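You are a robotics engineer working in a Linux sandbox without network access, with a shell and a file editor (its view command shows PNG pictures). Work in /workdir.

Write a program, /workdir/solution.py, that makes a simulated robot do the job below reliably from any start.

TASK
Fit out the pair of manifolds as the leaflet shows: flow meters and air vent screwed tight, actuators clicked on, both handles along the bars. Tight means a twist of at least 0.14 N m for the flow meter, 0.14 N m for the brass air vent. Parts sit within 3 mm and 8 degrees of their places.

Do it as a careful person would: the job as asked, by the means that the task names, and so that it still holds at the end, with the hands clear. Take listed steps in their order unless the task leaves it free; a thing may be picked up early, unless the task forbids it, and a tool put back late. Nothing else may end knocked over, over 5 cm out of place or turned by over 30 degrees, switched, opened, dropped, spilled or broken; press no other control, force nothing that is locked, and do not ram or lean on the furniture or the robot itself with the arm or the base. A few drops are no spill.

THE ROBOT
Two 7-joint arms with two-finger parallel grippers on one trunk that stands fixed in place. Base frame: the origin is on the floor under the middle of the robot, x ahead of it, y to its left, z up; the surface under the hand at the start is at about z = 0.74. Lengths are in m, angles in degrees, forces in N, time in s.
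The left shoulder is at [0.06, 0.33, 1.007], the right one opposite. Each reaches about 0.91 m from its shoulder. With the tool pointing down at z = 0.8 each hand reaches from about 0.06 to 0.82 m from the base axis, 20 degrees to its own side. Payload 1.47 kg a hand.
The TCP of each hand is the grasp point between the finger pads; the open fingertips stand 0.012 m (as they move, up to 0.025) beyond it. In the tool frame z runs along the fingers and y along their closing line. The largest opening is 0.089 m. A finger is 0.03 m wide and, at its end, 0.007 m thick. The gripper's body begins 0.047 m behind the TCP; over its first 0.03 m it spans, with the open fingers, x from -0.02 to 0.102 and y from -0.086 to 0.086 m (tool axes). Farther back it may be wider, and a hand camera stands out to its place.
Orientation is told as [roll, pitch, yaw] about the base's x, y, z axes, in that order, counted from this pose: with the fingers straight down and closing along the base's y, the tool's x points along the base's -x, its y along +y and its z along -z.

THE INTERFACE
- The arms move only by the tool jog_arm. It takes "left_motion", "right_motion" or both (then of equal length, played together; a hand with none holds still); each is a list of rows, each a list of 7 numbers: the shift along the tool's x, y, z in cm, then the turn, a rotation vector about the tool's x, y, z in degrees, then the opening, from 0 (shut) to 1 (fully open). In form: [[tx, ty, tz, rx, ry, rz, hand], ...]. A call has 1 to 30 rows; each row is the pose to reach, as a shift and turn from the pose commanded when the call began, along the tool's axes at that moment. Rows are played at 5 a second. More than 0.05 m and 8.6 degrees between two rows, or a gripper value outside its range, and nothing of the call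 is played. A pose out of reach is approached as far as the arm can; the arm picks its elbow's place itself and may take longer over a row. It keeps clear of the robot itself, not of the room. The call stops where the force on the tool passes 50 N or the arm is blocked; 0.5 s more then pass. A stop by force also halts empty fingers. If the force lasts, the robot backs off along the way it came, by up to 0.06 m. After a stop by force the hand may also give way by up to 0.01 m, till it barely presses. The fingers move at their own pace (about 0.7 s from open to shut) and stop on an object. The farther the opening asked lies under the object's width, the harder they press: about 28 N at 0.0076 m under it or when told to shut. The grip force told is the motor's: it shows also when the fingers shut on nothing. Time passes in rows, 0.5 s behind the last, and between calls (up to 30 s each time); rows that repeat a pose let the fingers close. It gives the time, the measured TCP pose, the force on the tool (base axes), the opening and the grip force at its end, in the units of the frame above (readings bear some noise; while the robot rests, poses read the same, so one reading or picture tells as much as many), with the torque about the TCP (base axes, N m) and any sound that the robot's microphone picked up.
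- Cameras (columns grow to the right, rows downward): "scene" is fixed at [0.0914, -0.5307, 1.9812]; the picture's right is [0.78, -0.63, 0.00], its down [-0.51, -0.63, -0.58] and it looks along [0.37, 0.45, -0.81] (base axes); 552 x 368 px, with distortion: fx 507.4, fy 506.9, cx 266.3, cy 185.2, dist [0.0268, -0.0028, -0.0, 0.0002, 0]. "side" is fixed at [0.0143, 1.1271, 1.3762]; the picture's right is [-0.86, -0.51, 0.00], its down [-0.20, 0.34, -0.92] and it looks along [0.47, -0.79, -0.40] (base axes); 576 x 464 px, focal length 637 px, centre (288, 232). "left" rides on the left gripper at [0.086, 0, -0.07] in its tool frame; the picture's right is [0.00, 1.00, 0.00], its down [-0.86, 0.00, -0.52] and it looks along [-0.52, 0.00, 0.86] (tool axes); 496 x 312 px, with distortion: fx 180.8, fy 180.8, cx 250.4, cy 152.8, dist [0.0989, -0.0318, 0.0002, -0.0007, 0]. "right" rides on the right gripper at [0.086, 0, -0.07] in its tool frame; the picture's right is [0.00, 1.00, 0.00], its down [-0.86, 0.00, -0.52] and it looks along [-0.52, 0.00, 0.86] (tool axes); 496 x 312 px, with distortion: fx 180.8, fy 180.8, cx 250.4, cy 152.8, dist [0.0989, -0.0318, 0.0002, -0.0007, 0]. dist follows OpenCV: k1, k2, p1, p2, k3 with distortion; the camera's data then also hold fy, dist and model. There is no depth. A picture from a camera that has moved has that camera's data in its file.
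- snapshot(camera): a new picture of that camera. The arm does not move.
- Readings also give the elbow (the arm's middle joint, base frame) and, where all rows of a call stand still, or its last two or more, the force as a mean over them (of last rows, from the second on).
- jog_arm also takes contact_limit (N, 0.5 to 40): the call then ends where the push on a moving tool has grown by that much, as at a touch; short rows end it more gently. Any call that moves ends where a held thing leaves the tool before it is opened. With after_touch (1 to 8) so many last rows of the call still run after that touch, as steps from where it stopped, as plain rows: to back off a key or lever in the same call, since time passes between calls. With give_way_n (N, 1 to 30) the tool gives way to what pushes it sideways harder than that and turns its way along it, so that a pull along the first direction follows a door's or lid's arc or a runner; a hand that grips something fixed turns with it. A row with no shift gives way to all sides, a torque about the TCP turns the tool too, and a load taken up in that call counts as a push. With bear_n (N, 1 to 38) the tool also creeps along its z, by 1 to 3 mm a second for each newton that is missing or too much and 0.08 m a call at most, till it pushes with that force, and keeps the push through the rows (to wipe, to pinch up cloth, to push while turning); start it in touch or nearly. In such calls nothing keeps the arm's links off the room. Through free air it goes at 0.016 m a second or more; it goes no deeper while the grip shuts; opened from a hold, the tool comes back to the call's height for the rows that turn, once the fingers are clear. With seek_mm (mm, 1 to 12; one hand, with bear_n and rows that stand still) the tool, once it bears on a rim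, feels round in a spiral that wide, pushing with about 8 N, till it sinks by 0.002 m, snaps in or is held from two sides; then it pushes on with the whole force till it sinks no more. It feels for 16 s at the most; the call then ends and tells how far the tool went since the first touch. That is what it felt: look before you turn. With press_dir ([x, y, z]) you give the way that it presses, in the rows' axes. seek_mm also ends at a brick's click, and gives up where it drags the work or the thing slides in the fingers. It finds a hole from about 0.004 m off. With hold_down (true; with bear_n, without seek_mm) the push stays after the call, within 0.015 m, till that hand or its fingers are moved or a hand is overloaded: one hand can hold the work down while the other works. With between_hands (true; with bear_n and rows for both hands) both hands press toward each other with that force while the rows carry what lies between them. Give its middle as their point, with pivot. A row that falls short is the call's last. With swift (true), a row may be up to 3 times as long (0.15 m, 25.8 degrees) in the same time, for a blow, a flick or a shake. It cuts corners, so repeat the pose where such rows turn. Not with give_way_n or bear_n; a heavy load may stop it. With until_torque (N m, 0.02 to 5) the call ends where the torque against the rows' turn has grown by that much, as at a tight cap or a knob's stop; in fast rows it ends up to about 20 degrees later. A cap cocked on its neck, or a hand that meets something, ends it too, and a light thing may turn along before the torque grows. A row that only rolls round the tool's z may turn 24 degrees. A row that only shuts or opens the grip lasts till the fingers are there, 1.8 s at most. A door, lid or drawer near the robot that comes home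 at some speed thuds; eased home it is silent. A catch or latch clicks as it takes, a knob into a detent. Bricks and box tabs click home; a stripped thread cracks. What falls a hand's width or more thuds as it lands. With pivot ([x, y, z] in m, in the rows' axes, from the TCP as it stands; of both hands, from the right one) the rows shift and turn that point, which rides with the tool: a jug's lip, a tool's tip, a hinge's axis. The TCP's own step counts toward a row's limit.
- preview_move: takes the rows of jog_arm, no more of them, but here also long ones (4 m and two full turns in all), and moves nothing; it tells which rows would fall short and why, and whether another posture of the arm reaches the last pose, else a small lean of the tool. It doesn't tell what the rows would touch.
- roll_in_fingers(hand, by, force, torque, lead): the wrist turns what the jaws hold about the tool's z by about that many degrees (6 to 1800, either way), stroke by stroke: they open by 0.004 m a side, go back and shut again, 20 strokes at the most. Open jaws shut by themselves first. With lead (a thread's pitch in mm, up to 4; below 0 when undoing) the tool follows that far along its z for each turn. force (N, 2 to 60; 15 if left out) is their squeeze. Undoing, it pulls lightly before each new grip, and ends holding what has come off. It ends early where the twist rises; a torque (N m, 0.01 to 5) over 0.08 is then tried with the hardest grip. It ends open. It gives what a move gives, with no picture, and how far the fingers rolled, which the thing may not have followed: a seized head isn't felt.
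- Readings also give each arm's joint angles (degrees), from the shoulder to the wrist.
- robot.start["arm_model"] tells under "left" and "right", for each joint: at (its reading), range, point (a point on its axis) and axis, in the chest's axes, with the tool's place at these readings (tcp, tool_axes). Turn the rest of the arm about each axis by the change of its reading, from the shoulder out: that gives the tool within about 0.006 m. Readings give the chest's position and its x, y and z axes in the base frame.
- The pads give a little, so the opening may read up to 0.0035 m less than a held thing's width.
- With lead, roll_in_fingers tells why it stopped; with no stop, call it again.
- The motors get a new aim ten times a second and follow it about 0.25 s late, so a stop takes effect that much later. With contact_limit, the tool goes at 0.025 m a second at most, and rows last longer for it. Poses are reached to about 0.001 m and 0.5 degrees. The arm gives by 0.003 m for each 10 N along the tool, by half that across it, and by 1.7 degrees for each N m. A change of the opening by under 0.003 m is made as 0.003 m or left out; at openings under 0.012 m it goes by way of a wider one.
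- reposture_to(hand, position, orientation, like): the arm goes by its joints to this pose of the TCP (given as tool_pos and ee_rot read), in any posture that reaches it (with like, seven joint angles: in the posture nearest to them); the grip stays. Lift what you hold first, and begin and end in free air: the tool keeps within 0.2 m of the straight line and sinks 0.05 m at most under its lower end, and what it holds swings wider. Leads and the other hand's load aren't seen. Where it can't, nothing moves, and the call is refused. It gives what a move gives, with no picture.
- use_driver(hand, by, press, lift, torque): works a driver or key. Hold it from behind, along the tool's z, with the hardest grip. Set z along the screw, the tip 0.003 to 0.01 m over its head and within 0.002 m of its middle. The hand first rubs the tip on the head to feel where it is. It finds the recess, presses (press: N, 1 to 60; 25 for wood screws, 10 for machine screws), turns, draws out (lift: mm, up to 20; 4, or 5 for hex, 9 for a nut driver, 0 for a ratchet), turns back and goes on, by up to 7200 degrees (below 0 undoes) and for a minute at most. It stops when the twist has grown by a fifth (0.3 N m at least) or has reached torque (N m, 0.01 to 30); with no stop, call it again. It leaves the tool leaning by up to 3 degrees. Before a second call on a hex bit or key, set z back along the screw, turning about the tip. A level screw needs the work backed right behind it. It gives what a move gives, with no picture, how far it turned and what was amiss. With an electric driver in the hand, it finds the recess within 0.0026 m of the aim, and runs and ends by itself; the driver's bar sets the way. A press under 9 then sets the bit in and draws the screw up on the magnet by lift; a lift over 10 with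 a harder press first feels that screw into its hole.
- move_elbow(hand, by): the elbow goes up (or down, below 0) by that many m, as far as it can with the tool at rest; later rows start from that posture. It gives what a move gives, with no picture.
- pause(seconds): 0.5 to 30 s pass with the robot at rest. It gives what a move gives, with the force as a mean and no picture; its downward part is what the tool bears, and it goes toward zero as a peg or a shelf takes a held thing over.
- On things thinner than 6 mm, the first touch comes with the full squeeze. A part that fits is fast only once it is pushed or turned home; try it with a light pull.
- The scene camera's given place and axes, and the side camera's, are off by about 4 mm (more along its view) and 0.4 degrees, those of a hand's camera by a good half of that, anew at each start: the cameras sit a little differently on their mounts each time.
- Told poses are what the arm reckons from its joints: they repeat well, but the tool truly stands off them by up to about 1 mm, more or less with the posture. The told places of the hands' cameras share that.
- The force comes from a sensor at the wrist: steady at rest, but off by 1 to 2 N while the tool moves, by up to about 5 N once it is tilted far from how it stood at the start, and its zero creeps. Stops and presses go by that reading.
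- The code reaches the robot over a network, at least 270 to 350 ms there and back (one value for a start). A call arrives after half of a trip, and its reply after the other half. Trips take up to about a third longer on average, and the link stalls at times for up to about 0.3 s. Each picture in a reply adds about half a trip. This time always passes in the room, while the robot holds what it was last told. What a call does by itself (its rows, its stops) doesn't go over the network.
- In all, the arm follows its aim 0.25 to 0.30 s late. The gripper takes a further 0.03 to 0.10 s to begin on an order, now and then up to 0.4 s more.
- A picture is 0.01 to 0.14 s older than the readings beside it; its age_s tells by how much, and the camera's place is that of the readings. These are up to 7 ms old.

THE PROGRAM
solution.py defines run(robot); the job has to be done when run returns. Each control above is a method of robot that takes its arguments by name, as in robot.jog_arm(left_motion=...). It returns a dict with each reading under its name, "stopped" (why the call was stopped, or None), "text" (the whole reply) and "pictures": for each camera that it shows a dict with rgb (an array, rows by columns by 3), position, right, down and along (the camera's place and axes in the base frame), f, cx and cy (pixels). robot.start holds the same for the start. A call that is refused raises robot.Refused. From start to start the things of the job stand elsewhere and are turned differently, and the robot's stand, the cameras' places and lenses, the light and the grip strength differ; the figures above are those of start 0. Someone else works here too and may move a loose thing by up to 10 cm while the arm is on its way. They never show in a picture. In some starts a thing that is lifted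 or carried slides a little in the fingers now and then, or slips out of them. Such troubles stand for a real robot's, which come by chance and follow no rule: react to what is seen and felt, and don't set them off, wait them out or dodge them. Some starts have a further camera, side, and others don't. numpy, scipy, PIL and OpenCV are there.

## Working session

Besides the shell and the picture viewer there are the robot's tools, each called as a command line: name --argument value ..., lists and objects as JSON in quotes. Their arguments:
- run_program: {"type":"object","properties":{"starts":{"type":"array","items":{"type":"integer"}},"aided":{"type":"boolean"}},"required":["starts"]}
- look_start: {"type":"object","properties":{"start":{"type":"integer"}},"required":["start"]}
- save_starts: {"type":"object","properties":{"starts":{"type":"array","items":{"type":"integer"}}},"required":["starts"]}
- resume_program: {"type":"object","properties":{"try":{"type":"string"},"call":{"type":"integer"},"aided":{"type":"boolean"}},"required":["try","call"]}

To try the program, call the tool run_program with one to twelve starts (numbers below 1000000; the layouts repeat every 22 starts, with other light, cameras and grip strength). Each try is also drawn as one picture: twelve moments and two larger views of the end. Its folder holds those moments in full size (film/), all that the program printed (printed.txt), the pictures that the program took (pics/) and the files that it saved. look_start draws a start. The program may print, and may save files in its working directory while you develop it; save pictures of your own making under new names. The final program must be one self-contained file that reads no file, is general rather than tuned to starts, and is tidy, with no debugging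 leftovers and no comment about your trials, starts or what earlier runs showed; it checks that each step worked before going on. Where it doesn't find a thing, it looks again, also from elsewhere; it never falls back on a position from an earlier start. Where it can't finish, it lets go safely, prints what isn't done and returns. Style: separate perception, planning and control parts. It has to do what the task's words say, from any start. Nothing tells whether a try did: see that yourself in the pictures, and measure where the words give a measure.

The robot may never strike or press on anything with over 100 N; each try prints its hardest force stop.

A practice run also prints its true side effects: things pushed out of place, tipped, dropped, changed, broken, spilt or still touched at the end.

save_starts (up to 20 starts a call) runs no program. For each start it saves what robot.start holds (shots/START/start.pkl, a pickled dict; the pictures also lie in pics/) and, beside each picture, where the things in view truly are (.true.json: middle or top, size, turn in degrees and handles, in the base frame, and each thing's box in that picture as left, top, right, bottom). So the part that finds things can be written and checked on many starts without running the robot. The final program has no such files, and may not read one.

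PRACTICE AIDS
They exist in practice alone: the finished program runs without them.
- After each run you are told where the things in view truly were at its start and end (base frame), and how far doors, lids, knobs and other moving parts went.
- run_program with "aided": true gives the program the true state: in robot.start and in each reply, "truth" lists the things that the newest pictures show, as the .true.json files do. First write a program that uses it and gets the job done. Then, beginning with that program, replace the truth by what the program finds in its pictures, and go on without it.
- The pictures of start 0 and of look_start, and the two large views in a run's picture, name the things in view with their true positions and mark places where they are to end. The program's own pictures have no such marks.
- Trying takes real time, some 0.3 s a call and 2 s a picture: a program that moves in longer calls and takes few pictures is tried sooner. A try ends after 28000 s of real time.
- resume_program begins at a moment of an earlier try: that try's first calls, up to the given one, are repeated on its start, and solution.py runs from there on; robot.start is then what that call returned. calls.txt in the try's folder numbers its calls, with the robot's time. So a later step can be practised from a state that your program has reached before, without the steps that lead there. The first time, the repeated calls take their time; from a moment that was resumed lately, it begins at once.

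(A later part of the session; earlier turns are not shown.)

```bash
cd /workdir; ls; ls dev dev/src runs; cat dev/base.py; cat dev/src/00_head.py
```

```text
dev
pics
runs
shots
solution.py
start0
v
dev:
base.py
cam.py
e1.py
e2.py
e3.py
mont.py
src

dev/src:
00_head.py
10_solids.py
20_view.py

runs:
003_start3
004_start3
005_start0
006_start0
import numpy as np, cv2, pickle, time, os, json
from scipy.spatial.transform import Rotation as Rot
R0 = np.diag([-1.0, 1.0, -1.0])
def rot(roll=0, pitch=0, yaw=0):
    return Rot.from_euler('xyz', [roll, pitch, yaw], degrees=True).as_matrix() @ R0
class Rob:
    def __init__(s, robot):
        s.r = robot; s.last = dict(robot.start); s.grip = {h: min(1, s.last[h+'_opening']/0.0887) for h in ('left','right')}
        s.n = 0
    def pos(s, h): return np.array(s.last[h+'_tool_pos'])
    def R(s, h): return rot(*s.last[h+'_ee_rot'])
    def call(s, name, v=False, **kw):
        t=time.time()
        out = getattr(s.r, name)(**kw)
        s.last.update(out)
        if v or out.get('stopped'):
            print('>>', name, {k:(x if 'motion' not in k else (len(x),np.round(x[-1],3).tolist())) for k,x in kw.items()}, 'real %.1f'%(time.time()-t), list(out.get('pictures',{})))
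            print('\n'.join('    '+l for l in out['text'].split('\n') if not l.startswith('chest') and 'elbow' not in l and (v==2 or not l.startswith('left_' if ('right_motion' in kw or kw.get('hand')=='right') else 'right_'))))
        return out
    def rows(s, h, p, R, g=None, step=0.04, astep=7.0, hold=0):
        p0, Ra = s.pos(h), s.R(h)
        g = s.grip[h] if g is None else g
        d = Ra.T @ (np.array(p)-p0); rv = Rot.from_matrix(Ra.T @ R).as_rotvec(degrees=True)
        n = int(max(1, np.ceil(np.linalg.norm(d)/step), np.ceil(np.linalg.norm(rv)/astep)))
        rows = [[*(d*100*k/n), *(rv*k/n), g] for k in range(1, n+1)]
        return [[float(x) for x in r] for r in rows + [rows[-1]]*hold]
    def go(s, h, p=None, R=None, g=None, step=0.04, astep=7.0, hold=0, v=False, **kw):
        p = s.pos(h) if p is None else p
        R = s.R(h) if R is None else R
        while True:
            rows = s.rows(h, p, R, g, step, astep, hold)
            if g is not None: s.grip[h] = g
            out = s.call('jog_arm', v=v, **{h+'_motion': rows[:30]}, **kw)
            if len(rows) <= 30 or out['stopped']: return out
    def shot(s, cam, name):
        out = s.call('snapshot', camera=cam)
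        pic = out['pictures'][cam]
        pickle.dump({'pic':pic, 'read':{k:v for k,v in s.last.items() if k not in('pictures',)}}, open(f'{name}.pkl','wb'))
        return pic
def leanR(az, lean, flip=True):
    """fingers lean away along azimuth az; camera on the far side when flip"""
    return Rot.from_euler('z', az, degrees=True).as_matrix() @ Rot.from_euler('y', -lean, degrees=True).as_matrix() @ rot(0,0,180 if flip else 0)
def eul(R):
    return [float(x) for x in Rot.from_matrix(R @ R0.T).as_euler('xyz', degrees=True)]
def tipz(w): return 0.012 + np.sqrt(0.055**2-(w/2-0.0089)**2) - 0.04204
def home(b,h):
    b.call('reposture_to', hand=h, position=[0.42,0.42 if h=='left' else -0.42,1.03], orientation=[0,0,180], like=[0,0,0,105,0,75,0])
def things(robot,name): return [t for t in robot.start['truth'] if t['name']==name]
"""Fit out a pair of heating manifolds as their leaflet shows.

The file has five parts: shapes (what the things look like), perception,
planning, control and the job itself. Lengths are in metres and angles in
degrees unless a name says otherwise.
"""
from dataclasses import dataclass, field, replace

import cv2
import numpy as np
from scipy.optimize import least_squares, minimize
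from scipy.spatial.transform import Rotation

MM = 0.001
TABLE_Z = 0.74
UP = np.array([0.0, 0.0, 1.0])
TOOL_DOWN = np.diag([-1.0, 1.0, -1.0])


def turn(axis, degrees):
    """Rotation matrix about a coordinate axis."""
    return Rotation.from_euler(axis, degrees, degrees=True).as_matrix()


def wrap(degrees, period=360.0):
    """The equivalent angle that lies nearest to zero."""
    return (degrees + period / 2) % period - period / 2


def bearing(vector):
    """Direction of a vector seen from above."""
    return float(np.degrees(np.arctan2(vector[1], vector[0])))


@dataclass(frozen=True)
class Pose:
    """A rigid placement: an origin and a matrix whose columns are the axes."""
    at: np.ndarray
    axes: np.ndarray = field(default_factory=lambda: np.eye(3))

    @staticmethod
    def upright(x, y, z, yaw=0.0):
        return Pose(np.array([x, y, z], float), turn("z", yaw))

    def apply(self, points):
        return np.asarray(points) @ self.axes.T + self.at

    def local(self, points):
        return (np.asarray(points) - self.at) @ self.axes

    def __matmul__(self, other):
        return Pose(self.apply(other.at), self.axes @ other.axes)

    def inverse(self):
        return Pose(-self.at @ self.axes, self.axes.T)

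    def moved(self, shift):
        return Pose(self.at + np.asarray(shift), self.axes)

    def spun(self, rotation, about):
        """This pose after a rotation about a point, both in the outer frame."""
        return Pose(about + rotation @ (self.at - about), rotation @ self.axes)

    @property
    def yaw(self):
        return bearing(self.axes[:, 0])

    @property
    def tilt(self):
        return float(np.degrees(np.arccos(np.clip(self.axes[2, 2], -1, 1))))
```

```bash
cd /workdir; cat dev/src/10_solids.py dev/src/20_view.py; cat /tmp/geo.py /tmp/geo2.py
```

```text
# ======================================================================
# Shapes
# ======================================================================

def slab_span(origin, direction, low, high):
    """Ray parameters between which one coordinate lies from low to high."""
    direction = np.where(np.abs(direction) < 1e-12, 1e-12, direction)
    a, b = (low - origin) / direction, (high - origin) / direction
    return np.minimum(a, b), np.maximum(a, b)


def circle_span(origin, directions, radius):
    """Ray parameters between which rays are within radius of the z axis."""
    a = (directions[:, :2] ** 2).sum(1) + 1e-18
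    b = directions[:, :2] @ origin[:2]
    disc = b * b - a * (origin[:2] @ origin[:2] - radius ** 2)
    root = np.sqrt(np.maximum(disc, 0))
    return (np.where(disc > 0, (-b - root) / a, np.inf),
            np.where(disc > 0, (-b + root) / a, -np.inf))


class Tube:
    """A cylinder along z, possibly bored. Sizes are given in millimetres.

    edges names the outlines that are crisp enough to measure by: t for the
    top rim, b for the bottom rim, s for the sides and i for the bore's rim.
    """

    def __init__(self, radius, z0, z1, colour, edges="", bore=0.0, at=(0, 0)):
        self.radius, self.z0, self.z1, self.bore = radius * MM, z0 * MM, z1 * MM, bore * MM
        self.colour, self.edges = colour, edges
        self.pose = Pose(np.array([at[0], at[1], 0.0]) * MM)

    def first_hit(self, origin, directions, shrink=0.0):
        origin = origin - self.pose.at
        near, far = slab_span(origin[2], directions[:, 2], self.z0 + shrink, self.z1 - shrink)
        enter, leave = circle_span(origin, directions, self.radius - shrink)
        near, far = np.maximum(near, enter), np.minimum(far, leave)
        if self.bore:
            enter, leave = circle_span(origin, directions, self.bore + shrink)
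            near = np.where((enter <= near) & (near < leave), leave, near)
        return np.where((near < far) & (far > 0), near, np.inf)

    def distance(self, points):
        points = points - self.pose.at
        out = np.hypot(points[..., 0], points[..., 1]) - self.radius
        up = np.abs(points[..., 2] - (self.z0 + self.z1) / 2) - (self.z1 - self.z0) / 2
        return np.hypot(np.maximum(out, 0), np.maximum(up, 0)) + np.minimum(np.maximum(out, up), 0)

    def outline(self, eye, step):
        """Points on the measurable outlines and the outlines' directions there."""
        points, tangents = [np.zeros((0, 3))], [np.zeros((0, 3))]
        for key, radius, z in (("t", self.radius, self.z1), ("b", self.radius, self.z0),
                               ("i", self.bore, self.z1)):
            if key in self.edges:
                angle = np.linspace(0, 2 * np.pi, max(8, int(2 * np.pi * radius / step)), endpoint=False)
                cos, sin = np.cos(angle), np.sin(angle)
                points.append(np.c_[radius * cos, radius * sin, np.full_like(cos, z)])
                tangents.append(np.c_[-sin, cos, 0 * cos])
        eye = eye - self.pose.at
        away = np.hypot(eye[0], eye[1])
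        if "s" in self.edges and away > self.radius * 1.2:
            z = np.arange(self.z0 + step / 2, self.z1, step)
            for side in (-1, 1):
                angle = np.arctan2(eye[1], eye[0]) + side * np.arccos(self.radius / away)
                limb = self.radius * np.array([np.cos(angle), np.sin(angle)])
                points.append(np.c_[np.tile(limb, (len(z), 1)), z])
                tangents.append(np.tile(UP, (len(z), 1)))
        return np.vstack(points) + self.pose.at, np.vstack(tangents)


class Box:
    """A box between limits given in millimetres, pitched about its middle.

    edges is t to measure by the top face's outline and a for all edges.
    """

    def __init__(self, xs, ys, zs, colour, edges="", pitch=0.0):
        limits = np.sort(np.array([xs, ys, zs], float), axis=1) * MM
        self.half = (limits[:, 1] - limits[:, 0]) / 2
        self.pose = Pose(limits.mean(1), turn("y", pitch))
        self.colour, self.edges = colour, edges

    def first_hit(self, origin, directions, shrink=0.0):
        half = self.half - shrink
        near, far = slab_span(self.pose.local(origin), directions @ self.pose.axes, -half, half)
        near, far = near.max(1), far.min(1)
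        return np.where((near < far) & (far > 0), near, np.inf)

    def distance(self, points):
        out = np.abs(self.pose.local(points)) - self.half
        return np.linalg.norm(np.maximum(out, 0), axis=-1) + np.minimum(out.max(-1), 0)

    def outline(self, eye, step):
        points, tangents = [np.zeros((0, 3))], [np.zeros((0, 3))]
        for axis in range(3 if self.edges else 0):
            count = max(1, int(2 * self.half[axis] / step))
            run = ((np.arange(count) + 0.5) / count * 2 - 1) * self.half[axis]
            for signs in ((-1, -1), (-1, 1), (1, -1), (1, 1)):
                corner = np.insert(np.array(signs, float), axis, 0) * self.half
                if self.edges == "a" or corner[2] > 0:
                    points.append(corner + np.outer(run, np.eye(3)[axis]))
                    tangents.append(np.tile(np.eye(3)[axis], (count, 1)))
        return self.pose.apply(np.vstack(points)), np.vstack(tangents) @ self.pose.axes.T

    def surface(self, step):
        """Points that cover the faces."""
        runs = [np.linspace(-h, h, max(2, int(np.ceil(2 * h / step)) + 1)) for h in self.half]
        grid = np.stack(np.meshgrid(*runs, indexing="ij"), -1).reshape(-1, 3)
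        return self.pose.apply(grid[(np.abs(grid) >= self.half - 1e-9).any(1)])


@dataclass(frozen=True)
class Body:
    """Solids at a pose."""
    solids: list
    pose: Pose

    def hits(self, eye, directions, shrink=0.0):
        """For each solid and ray, the ray parameter of the first hit."""
        eye, directions = self.pose.local(eye), directions @ self.pose.axes
        return np.array([solid.first_hit(eye, directions, shrink) for solid in self.solids])

    def hides(self, eye, points):
        return (self.hits(eye, points - eye, 0.3 * MM) < 1).any(0)

    def distance(self, points):
        points = self.pose.local(points)
        return np.min([solid.distance(points) for solid in self.solids], axis=0)

    def outline(self, eye, step):
        """Unhidden outline points and their directions, in the body's frame."""
        parts = [solid.outline(self.pose.local(eye), step) for solid in self.solids if solid.edges]
        points, tangents = (np.vstack(column) for column in zip(*parts))
        seen = ~self.hides(eye, self.pose.apply(points))
        return points[seen], tangents[seen]


# ======================================================================
# Perception
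# ======================================================================

class View:
    """One picture of a hand's camera, with the pose of that hand.

    mount corrects the camera's told place: a shift along its own axes, then
    a rotation vector in degrees.
    """

    def __init__(self, picture, tool, opening, mount=np.zeros(6)):
        self.image = picture["rgb"].astype(np.float32)
        u, _, vt = np.linalg.svd(np.array([picture[k] for k in ("right", "down", "along")], float).T)
        self.told = Pose(np.array(picture["position"], float), u @ vt)
        self.focal = np.array([picture["f"], picture.get("fy", picture["f"])])
        self.centre = np.array([picture["cx"], picture["cy"]])
        self.lens = np.array(picture.get("dist", np.zeros(5)), float)
        self.tool, self.opening, self.mount = tool, opening, mount
        self.hand = Body(hand_solids(opening, 1.0), tool)

    def camera(self, mount=None):
        mount = self.mount if mount is None else mount
        return self.told @ Pose(mount[:3], Rotation.from_rotvec(mount[3:], degrees=True).as_matrix())

    @property
    def eye(self):
        return self.camera().at

    def project(self, points, mount=None):
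        local = self.camera(mount).local(points)
        depth = np.maximum(local[..., 2], 1e-4)
        x, y = local[..., 0] / depth, local[..., 1] / depth
        k1, k2, p1, p2, k3 = self.lens
        r2 = np.minimum(x * x + y * y, 2.8)
        gain = 1 + r2 * (k1 + r2 * (k2 + r2 * k3))
        warped = np.stack([x * gain + 2 * p1 * x * y + p2 * (r2 + 2 * x * x),
                           y * gain + p1 * (r2 + 2 * y * y) + 2 * p2 * x * y], -1)
        return warped * self.focal + self.centre

    def rays(self, pixels):
        matrix = np.array([[self.focal[0], 0, self.centre[0]], [0, self.focal[1], self.centre[1]], [0, 0, 1]])
        flat = cv2.undistortPointsIter(np.array(pixels, float).reshape(-1, 1, 2), matrix, self.lens,
                                       None, None, (3, 20, 1e-6)).reshape(-1, 2)
        return np.c_[flat, np.ones(len(flat))] @ self.camera().axes.T

    def on_level(self, pixels, z):
        """Where the pixels' rays meet the level z."""
        rays = self.rays(pixels)
        return self.eye + rays * ((z - self.eye[2]) / np.minimum(rays[:, 2:], -1e-6))

    def inside(self, pixels, margin=2):
        rows, columns = self.image.shape[:2]
        return ((pixels >= margin) & (pixels <= np.array([columns, rows]) - 1 - margin)).all(-1)

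    def sees(self, points, others=()):
        """Which points lie in the picture, hidden by neither the hand nor the other bodies."""
        seen = self.inside(self.project(points))
        for body in (self.hand, *others):
            seen &= ~body.hides(self.eye, points)
        return seen

    def pixel_size(self, point):
        return float(np.linalg.norm(point - self.eye) / self.focal[0])


def sample(image, pixels):
    """Interpolated values of an image at an array of pixels."""
    flat = pixels.reshape(-1, 2).astype(np.float32)
    padded = np.vstack([flat, np.zeros((-len(flat) % 256, 2), np.float32)]).reshape(-1, 256, 2)
    values = cv2.remap(image, padded[..., 0], padded[..., 1], cv2.INTER_CUBIC, borderMode=cv2.BORDER_REPLICATE)
    return values.reshape(-1, *image.shape[2:])[:len(flat)].reshape(*pixels.shape[:-1], *image.shape[2:])


@dataclass
class Edges:
    """Outline points of a body and where a picture shows an edge across each."""
    view: View
    points: np.ndarray
    normals: np.ndarray
    found: np.ndarray
    weights: np.ndarray

    def misses(self, pose, mount=None):
        """Distances in pixels between the outline at this pose and the edges."""
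        return ((self.view.project(pose.apply(self.points), mount) - self.found) * self.normals).sum(1)


CONTRAST = np.array([[0.33, 0.5, 0.17], [0.9, -0.9, 0.0], [0.45, 0.45, -0.9]], np.float32).T


def find_edges(view, body, reach, others=()):
    """Look for the strongest edge within reach pixels of each visible outline point."""
    step = max(1.2 * MM, 2.5 * view.pixel_size(body.pose.at))
    points, tangents = body.outline(view.eye, step)
    seen = view.sees(body.pose.apply(points), others)
    points, tangents = points[seen], tangents[seen]
    pixels = view.project(body.pose.apply(points))
    along = view.project(body.pose.apply(points + 1e-4 * tangents)) - pixels
    along /= np.linalg.norm(along, axis=1, keepdims=True) + 1e-12
    normals = along[:, ::-1] * [1, -1]
    if not len(points):
        return Edges(view, points, normals, pixels, np.zeros(0))
    offsets = np.arange(-reach - 0.75, reach + 0.76, 0.25)
    line = pixels[:, None] + offsets[:, None] * normals[:, None]
    profile = np.mean([sample(view.image, line + shift * along[:, None]) for shift in (-0.8, 0, 0.8)], 0) @ CONTRAST
    slope = np.linalg.norm(profile[:, 4:] - profile[:, :-4], axis=2)
    offsets = offsets[2:-2]
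    peaks = np.where((slope[:, 1:-1] >= slope[:, :-2]) & (slope[:, 1:-1] >= slope[:, 2:]), slope[:, 1:-1], 0)
    best = (peaks * np.exp(-0.5 * (offsets[1:-1] / reach) ** 2)).argmax(1)
    row = np.arange(len(best))
    before, top, after = (slope[row, best + k] for k in range(3))
    offset = offsets[best + 1] + 0.125 * np.clip((after - before) / (2 * top - before - after + 1e-6), -1, 1)
    weights = np.clip((peaks[row, best] - 3) / 12, 0, 1)
    return Edges(view, points, normals, pixels + offset[:, None] * normals, weights)


def soften(misses, scale=0.5):
    """Residuals whose squares grow only slowly for outliers."""
    return np.sign(misses) * np.sqrt(np.log1p((misses / scale) ** 2))

import sys,pickle
src=''.join(open('dev/src/'+f).read() for f in ('00_head.py','10_solids.py','20_view.py'))
exec(src)
def tip_reach(w): return 0.012+np.sqrt(0.055**2-(w/2-0.0089)**2)-0.04204
def hand_solids(w,pad=0):
    h=w/2/MM; t=tip_reach(w)/MM; S=[]
    for s in (-1,1):
        S+=[Box((-16-pad,16+pad),(s*(h-pad),s*(h+8+pad)),(t-45,t+pad),'dark'),Box((-16-pad,16+pad),(s*(h-pad),s*(h+14+pad)),(t-48,t-8+pad),'dark'),
            Box((-17-pad,17+pad),(s*(h),s*(h+24+pad)),(t-70,t-38+pad),'dark'),Box((-17,17),(s*10,s*(h/2+50)),(-90,t-56),'dark')]
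    return S+[Box((-28,28),(-52,52),(-150,-47),'white')]
def LV(f,h):
    d=pickle.load(open(f,'rb')); r=d['read']
    T=Pose(np.array(r[h+'_tool_pos']),Rotation.from_euler('xyz',r[h+'_ee_rot'],degrees=True).as_matrix()@TOOL_DOWN)
    return View(d['pic'],T,r[h+'_opening'])
G=dict(pz=106,pr=13.5,pb=8.2,kr=9.5,kb=4,kzF=106,kzR=81,sz=89,sr=11,pinz=93,pinr=2,stF=117,stR=92,sy=160,scx=82,scy1=194,scy2=-226,scz=15,scr=3.7,pitch=60,half=50,ky=-150,vy=-210,sw=4)
def model(g):
    S=[]; H=g['half']
    for y in [g['pitch']*k for k in (1.5,.5,-.5,-1.5)]:
        S+=[Tube(g['pr'],92,g['pz'],'brass','ts',at=(H,y)),Tube(g['pb'],100,g['pz']-1.0,'x','t',at=(H,y))]
        S+=[Tube(g['sr'],80,g['sz'],'brass','t',at=(-H,y)),Tube(g['pinr'],g['sz'],g['pinz'],'steel','t',at=(-H,y))]
    S+=[Tube(g['pr'],92,g['pz'],'brass','ts',at=(H,g['vy'])),Tube(g['pb'],100,g['pz']-1.0,'x','t',at=(H,g['vy']))]
    S+=[Tube(g['kr'],g['kzF']-14,g['kzF'],'brass','tsi',g['kb'],at=(H,g['ky'])),Tube(g['kr'],g['kzR']-14,g['kzR'],'brass','tsi',g['kb'],at=(-H,g['ky']))]
    for x,z in ((H,g['stF']),(-H,g['stR'])): S+=[Box((x-g['sw'],x+g['sw']),(g['sy']-g['sw'],g['sy']+g['sw']),(z-10,z),'brass','a')]
    for x in (-1,1):
        for y in (g['scy1'],g['scy2']): S+=[Tube(g['scr'],12,g['scz'],'steel','t',at=(x*g['scx'],y))]
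    S+=[Box((H-16,H+16),(-228,186),(60,92),'steel'),Box((-H-16,-H+16),(-168,186),(35,67),'steel')]
    return S
def draw(v,bodies,sc=3,E=None):
    im=cv2.resize((255*(v.image/255)**0.75).astype(np.uint8)[...,::-1],None,fx=sc,fy=sc,interpolation=cv2.INTER_CUBIC)
    for b in bodies:
        p,_=b.outline(v.eye,max(0.001,2*v.pixel_size(b.pose.at))); p=b.pose.apply(p); p=p[v.sees(p,[o for o in bodies if o is not b])]
        for q in (v.project(p)+0.5)*sc-0.5: cv2.circle(im,(int(round(q[0])),int(round(q[1]))),1,(0,255,0),-1)
    return im
if __name__=='__main__':
    V={'left':[LV(f'runs/006_start0/left_m{k}.pkl','left') for k in range(8)],'right':[LV(f'runs/006_start0/right_m{k}.pkl','right') for k in range(4)]+[LV(f'runs/005_start0/m{k}.pkl','right') for k in range(6)]}
    allv=[(h,v) for h in V for v in V[h]]
    # per-view free camera pose, geometry shared
    keys=[k for k in G if k not in('pz','pitch')]
    P=Pose.upright(0.6575,0.025,0.74,0)
    mounts=[np.zeros(6) for _ in allv]
    for it,reach in enumerate((6,5,4,3,2,2,1.5)):
        for i,(h,v) in enumerate(allv):
            e=find_edges(v,Body(model(G),P),reach)
            f=lambda m:np.r_[soften(e.misses(P,m*[MM,MM,MM,1,1,1]),reach/3)*e.weights,m/[3,3,3,.3,.3,.3]]
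            m=least_squares(f,mounts[i]).x; mounts[i]=m; v.mount=m*[MM,MM,MM,1,1,1]
    for (h,v),m in zip(allv,mounts):
        e=find_edges(v,Body(model(G),P),1.5)
        print(h,np.round(m,2),np.round(v.eye-v.told.at,4),len(e.weights),round(float((e.weights*(abs(e.misses(P))<0.7)).mean()),2))
    cv2.imwrite('v/a.png',np.vstack([draw(V['left'][6],[Body(model(G),P)]),draw(V['right'][5],[Body(model(G),P)])]))
    pickle.dump(mounts,open('/tmp/mounts.pkl','wb'))
exec(open('/tmp/geo.py').read().split("if __name__")[0])
G.update(pb=8.2,pbz=105,pbase=92,kbaseF=92,kbaseR=67,sr=11,adr=14.5,adz=79)
def model(g):
    S=[]; H=g['half']
    for y in [g['pitch']*k for k in (1.5,.5,-.5,-1.5)]+[g['vy']]:
        S+=[Tube(g['pr'],g['pbase'],g['pz'],'brass','tsb',9.5,at=(H,y)),Tube(9.6,92,g['pbz'],'x','i',g['pb'],at=(H,y))]
        if y>-100: S+=[Tube(g['sr'],79,g['sz'],'brass','ts',at=(-H,y)),Tube(g['pinr'],g['sz'],g['pinz'],'steel','t',at=(-H,y)),Tube(g['adr'],73,g['adz'],'steel','t',at=(-H,y))]
    S+=[Tube(g['kr'],g['kbaseF'],g['kzF'],'brass','tsib',g['kb'],at=(H,g['ky'])),Tube(g['kr'],g['kbaseR'],g['kzR'],'brass','tsib',g['kb'],at=(-H,g['ky']))]
    for x,z in ((H,g['stF']),(-H,g['stR'])): S+=[Box((x-g['sw'],x+g['sw']),(g['sy']-g['sw'],g['sy']+g['sw']),(z-10,z),'brass','a')]
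    for x in (-1,1):
        for y in (g['scy1'],g['scy2']): S+=[Tube(g['scr'],12,g['scz'],'steel','t',at=(x*g['scx'],y))]
    S+=[Box((H-16,H+16),(-228,186),(60,g['pbase']-.5),'steel'),Box((-H-16,-H+16),(-168,186),(35,g['kbaseR']-.5),'steel')]
    return S
V={'left':[LV(f'runs/006_start0/left_m{k}.pkl','left') for k in range(8)],'right':[LV(f'runs/006_start0/right_m{k}.pkl','right') for k in range(4)]+[LV(f'runs/005_start0/m{k}.pkl','right') for k in range(5)]}
allv=[(h,v) for h in V for v in V[h]]
mounts=pickle.load(open('/tmp/mounts.pkl','rb'))[:len(allv)]
U=np.array([MM,MM,MM,1,1,1]); P=Pose.upright(0.6575,0.025,0.74,0)
keys=[k for k in G if k not in('pz','pitch')]
from scipy.spatial import cKDTree
def allpts(g,eye,step): return np.vstack([s.outline(eye,step)[0] for s in model(g) if s.edges])
for it,reach in enumerate((3,2.5,2,1.5,1.5,1.2,1.2)):
    Js=[];rs=[];nv=len(allv)
    for i,(h,v) in enumerate(allv):
        v.mount=mounts[i]*U
        e=find_edges(v,Body(model(G),P),reach)
        step=max(1.2*MM,2.5*v.pixel_size(P.at)); eye=P.local(v.eye)
        A=allpts(G,eye,step); idx=cKDTree(A).query(e.points)[1]
        r=e.misses(P); J=np.zeros((len(r),6*nv+len(keys)))
        for k in range(6): J[:,6*i+k]=(e.misses(P,(mounts[i]+np.eye(6)[k]*1e-3)*U)-r)/1e-3
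        for k,key in enumerate(keys):
            for d in (1e-4,-1e-4):
                B=allpts({**G,key:G[key]+d},eye,step)
                if len(B)==len(A): J[:,6*nv+k]=(replace(e,points=B[idx]).misses(P)-r)/d; break
        w=e.weights/np.sqrt(1+(r/(reach/3))**2)
        Js.append(J*w[:,None]); rs.append(r*w)
    J=np.vstack(Js); r=np.concatenate(rs)
    pri=np.r_[np.tile([.1,.1,.1,1,1,1],nv),np.full(len(keys),0.3)]
    x=np.r_[np.concatenate(mounts),np.zeros(len(keys))]
    d=np.linalg.solve(J.T@J+np.diag(pri**2),-J.T@r-pri**2*x)*1.3
    mounts=[m+d[6*i:6*i+6] for i,m in enumerate(mounts)]
    for k,key in enumerate(keys): G[key]+=d[6*nv+k]
    print(np.sqrt((r**2).mean()))
print({k:round(float(v),2) for k,v in G.items()})
for (h,v),m in zip(allv,mounts):
    v.mount=m*U; print(h,np.round(m,2),np.round((v.eye-v.told.at)*1000,1))
cv2.imwrite('v/a.png',np.vstack([draw(V['left'][7],[Body(model(G),P)])[:600],draw(V['right'][3],[Body(model(G),P)])[:700]]))
```

View /workdir/start0/pics/000_scene.png

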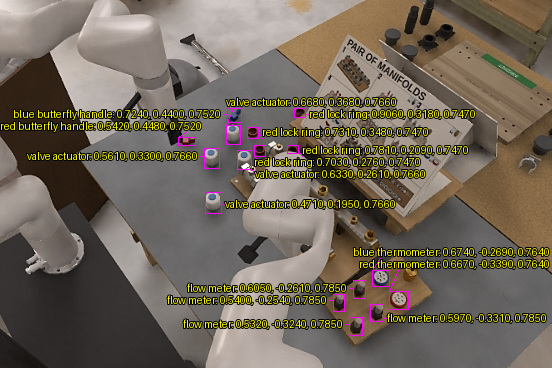

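View /workdir/start0/pics/000_side.png

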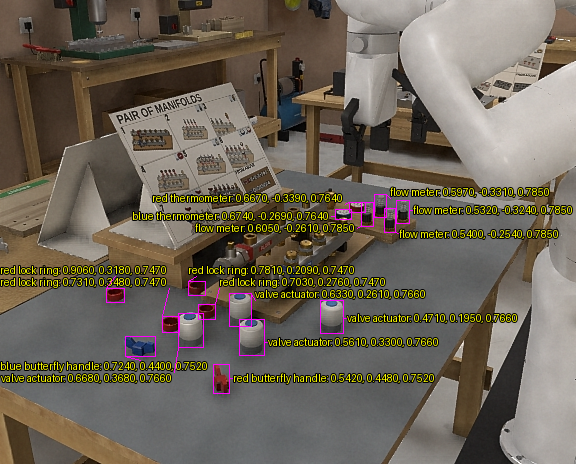

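```bash
cd /workdir; cat dev/e3.py; ls runs/006_start0 runs/006_start0/*/ | head -100; cat shots/0/pics/000_scene.true.json | head -c 3000
```

```text
def run(robot):
    b = Rob(robot)
    home(b,'left'); home(b,'right')
    for h,s in (('right',-1),('left',1)):
        k=0
        for (x,y,z,az,lean) in [(0.58,0.1,1.02,-20,25),(0.63,0.08,0.93,-20,0),(0.63,0.08,0.93,70,0),(0.63,0.08,0.93,-110,0),(0.70,0.1,0.90,-20,20),(0.70,0.0,0.90,-25,30),(0.60,0.1,0.89,-20,15),(0.64,0.19,0.89,-20,15)]:
            b.go(h,[x,s*y,z],leanR(az*s,lean))
            b.shot(h,f'{h}_m{k}'); k+=1
        b.go(h,[0.6,s*0.2,0.97]); home(b,h)
    def show(h,name,zc):
        o='left' if h=='right' else 'right'; s=1 if o=='left' else -1
        Rh=leanR(s*-60,0); P=np.array([0.5,0,1.05])
        b.go(h,P+[0,0,zc],Rh,v=1); b.shot(h,name+'_own')
        for k,lean in enumerate((70,115)):
            R=leanR(-s*60,lean)
            tgt=P-R@np.array([0.07,0,0.035])
            if k==0: b.go(o,tgt-R[:,2]*0.1,R)
            b.go(o,tgt,R); b.shot(o,f'{name}_{k}')
        b.go(o,tgt-R[:,2]*0.1,leanR(-s*60,70)); home(b,o)
    def pick(h,name,xy,ztip,w,az=0,zc=0.02):
        R=leanR(az,0); z=ztip+tipz(w); g=(w+0.02)/0.0887
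        b.go(h,[*xy,0.93],R,g=g); b.go(h,[*xy,z+0.05],R); b.shot(h,name+'_pre'); b.go(h,[*xy,z],R,step=0.01,contact_limit=8)
        b.go(h,g=0,hold=4,v=1); b.shot(h,name+'_grip')
        b.go(h,[*xy,z+0.04],R,step=0.01,v=1); b.go(h,[*xy,1.0],R)
        show(h,name,zc)
        b.go(h,[*xy,0.95],R); b.go(h,[*xy,z+0.03],R); b.go(h,[*xy,z],R,step=0.005,contact_limit=6,v=1); b.go(h,g=g,hold=3); b.go(h,[*xy,0.95],R); home(b,h)
    pick('right','flow',things(robot,'flow meter')[0]['centre'][:2],0.774,0.022)
    pick('right','thermo',things(robot,'red thermometer')[0]['centre'][:2],0.767,0.042)
    bl=np.array(things(robot,'blue thermometer')[0]['centre'][:2]); rd=np.array(things(robot,'red thermometer')[0]['centre'][:2]); u=(rd-bl)/0.07; v=np.array([-u[1],u[0]])
    pick('right','vent',(bl+rd)/2+v*0.07,0.78,0.028)
    pick('left','ring',things(robot,'red lock ring')[1]['centre'][:2],0.744,0.032,az=-40)
    pick('left','act',things(robot,'valve actuator')[1]['centre'][:2],0.765,0.042,zc=0.03)
    t=things(robot,'red butterfly handle')[0]
    pick('left','handle',t['centre'][:2],0.744,0.02,az=t['yaw'])
runs/006_start0:
act_0.pkl
act_1.pkl
act_grip.pkl
act_own.pkl
act_pre.pkl
calls.txt
film
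film.png
flow_0.pkl
flow_1.pkl
flow_grip.pkl
flow_own.pkl
flow_pre.pkl
handle_0.pkl
handle_1.pkl
handle_grip.pkl
handle_own.pkl
handle_pre.pkl
left_m0.pkl
left_m1.pkl
left_m2.pkl
left_m3.pkl
left_m4.pkl
left_m5.pkl
left_m6.pkl
left_m7.pkl
pics
printed.txt
right_m0.pkl
right_m1.pkl
right_m2.pkl
right_m3.pkl
right_m4.pkl
right_m5.pkl
right_m6.pkl
right_m7.pkl
ring_0.pkl
ring_1.pkl
ring_grip.pkl
ring_own.pkl
ring_pre.pkl
solution.py
thermo_0.pkl
thermo_1.pkl
thermo_grip.pkl
thermo_own.pkl
thermo_pre.pkl
vent_0.pkl
vent_1.pkl
vent_grip.pkl
vent_own.pkl
vent_pre.pkl

runs/006_start0/film/:
00_0s.png
01_23s.png
02_49s.png
03_69s.png
04_87s.png
05_111s.png
06_133s.png
07_172s.png
08_208s.png
09_245s.png
10_302s.png
11_353s.png

runs/006_start0/pics/:
000_left.json
000_left.png
000_right.json
000_right.png
000_scene.json
000_scene.png
000_side.json
000_side.png
005_right.json
005_right.png
008_right.json
008_right.png
010_right.json
010_right.png
013_right.json
013_right.png
015_right.json
015_right.png
017_right.json
017_right.png
019_right.json
019_right.png
022_right.json
022_right.png
027_left.json
027_left.png
030_left.json
030_left.png
032_left.json
032_left.png
036_left.json
{"time_s": 0.0, "things": [{"name": "red lock ring", "centre": [0.703, 0.276, 0.747], "size": [0.032, 0.032, 0.015], "yaw": -96.0, "tilt": 0, "foot_top_z": [0.74, 0.755], "box": [254, 145, 265, 156]}, {"name": "red lock ring", "centre": [0.731, 0.348, 0.747], "size": [0.032, 0.032, 0.015], "yaw": -91.0, "tilt": 0, "foot_top_z": [0.74, 0.755], "box": [247, 127, 258, 138]}, {"name": "red lock ring", "centre": [0.781, 0.209, 0.747], "size": [0.032, 0.032, 0.015], "yaw": -95.0, "tilt": 0, "foot_top_z": [0.74, 0.755], "box": [287, 145, 298, 153]}, {"name": "red lock ring", "centre": [0.906, 0.318, 0.747],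 "size": [0.032, 0.032, 0.015], "yaw": -67.0, "tilt": 0, "foot_top_z": [0.74, 0.755], "box": [294, 108, 305, 117]}, {"name": "red thermometer", "centre": [0.667, -0.339, 0.764], "size": [0.042, 0.042, 0.028], "yaw": -96.0, "tilt": 0, "foot_top_z": [0.75, 0.778], "box": [389, 291, 408, 309]}, {"name": "red butterfly handle", "centre": [0.542, 0.448, 0.752], "size": [0.058, 0.02, 0.025], "yaw": -39.0, "tilt": 0, "foot_top_z": [0.74, 0.765], "box": [178, 137, 195, 145]}, {"name": "blue thermometer", "centre": [0.674, -0.269, 0.764], "size": [0.042, 0.042, 0.028], "yaw": -96.0, "tilt": 0, "foot_top_z": [0.75, 0.778], "box": [372, 270, 389, 286]}, {"name": "blue butterfly handle", "centre": [0.724, 0.44, 0.752], "size": [0.058, 0.02, 0.025], "yaw": 9.0, "tilt": 0, "foot_top_z": [0.74, 0.765], "box": [227, 108, 241, 122]}, {"name": "flow meter", "centre": [0.54, -0.254, 0.785], "size": [0.027, 0.031, 0.069], "yaw": -96.0, "tilt": 0, "foot_top_z": [0.751, 0.82], "box": [333, 294, 344, 311]}, {"name": "valve actuator", "centre": [0.471, 0.195, 0.766], "size": [0.042, 0.042, 0.052], "yaw": -103.0, "tilt": 0, "foot_top_z": [0.74, 0.792], "box": [205, 192, 221, 213]}, {"name": "flow meter", "centre": [0.605, -0.261, 0.785], "size": [0.027, 0.031, 0.069], "yaw": -81.0, "tilt": 0, "foot_top_z": [0.751, 0.82], "box": [353, 280, 365, 298]}, {"name": "valve actuator", "centre": [0.561, 0.33, 0.766], "size": [0.042, 0.042, 0.052], "yaw": -62.0, "tilt": 0, "foot_top_z": [0.74, 0.792], "box": [204, 148, 219, 168]}, {"name": "flow meter", "centre": [0.532, -0.324, 0.785], "size": [0.027, 0.031, 0.069], "yaw": -66.0, "tilt": 0, "foot_top_z": [0.751, 0.82], "box": [349, 317, 362, 335]}, {"name": "valve actuator", "centre": [0.633, 0.261, 0.766], "size": [0.042, 0.042, 0.052], "yaw": -73.0, "tilt":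 0, "foot_top_z": [0.74, 0.792], "box": [237, 150, 251, 169]}, {"name": "flow meter", "centre": [0.597, -0.331, 0.785], "size": [0.027, 0.031, 0.069], "yaw": -51.0, "tilt": 0, "foot_top_z": [0.751, 0.82], "box": [370, 304, 383, 321]}, {"name": "valve actuator", "centre": [0.668, 0.368, 0.766], "size": [0.042, 0.042, 0.052], "yaw": -113.0, "tilt": 0, "foot_top_z": [0.74, 0.792], "box": [226, 125, 240, 144]}]}
```

```bash
cd /workdir; cat dev/mont.py; python3 dev/mont.py v/a.png runs/006_start0/right_m0.pkl runs/006_start0/right_m4.pkl runs/006_start0/left_m6.pkl runs/006_start0/flow_own.pkl -c 2 -s 2
```

```text
import sys,cv2,pickle,numpy as np
def load(f):
    if f.endswith('.pkl'):
        d=pickle.load(open(f,'rb')); d=d.get('pic',d)
        return cv2.cvtColor(d['rgb'],cv2.COLOR_RGB2BGR)
    return cv2.imread(f)
def mont(files,out,cols=2,sc=2,flip=False,crop=None):
    ims=[]
    for f in files:
        im=load(f) if isinstance(f,str) else f
        if crop: im=im[crop[1]:crop[3],crop[0]:crop[2]]
        if flip: im=im[::-1,::-1]
        im=cv2.resize(im,None,fx=sc,fy=sc,interpolation=cv2.INTER_CUBIC)
        if isinstance(f,str): cv2.putText(im,f.split('/')[-1][:-4],(4,16),0,0.5,(0,255,255),1)
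        ims.append(im)
    H=max(i.shape[0] for i in ims);W=max(i.shape[1] for i in ims)
    ims=[np.pad(i,((0,H-i.shape[0]),(0,W-i.shape[1]),(0,0))) for i in ims]
    while len(ims)%cols: ims.append(np.zeros_like(ims[0]))
    cv2.imwrite(out,np.vstack([np.hstack(ims[i:i+cols]) for i in range(0,len(ims),cols)]))
if __name__=='__main__':
    import argparse
    a=argparse.ArgumentParser();a.add_argument('out');a.add_argument('f',nargs='+');a.add_argument('-c',type=int,default=2);a.add_argument('-s',type=float,default=2);a.add_argument('-r',action='store_true');a.add_argument('--crop',type=int,nargs=4)
    a=a.parse_args(); mont(a.f,a.out,a.c,a.s,a.r,a.crop)
```

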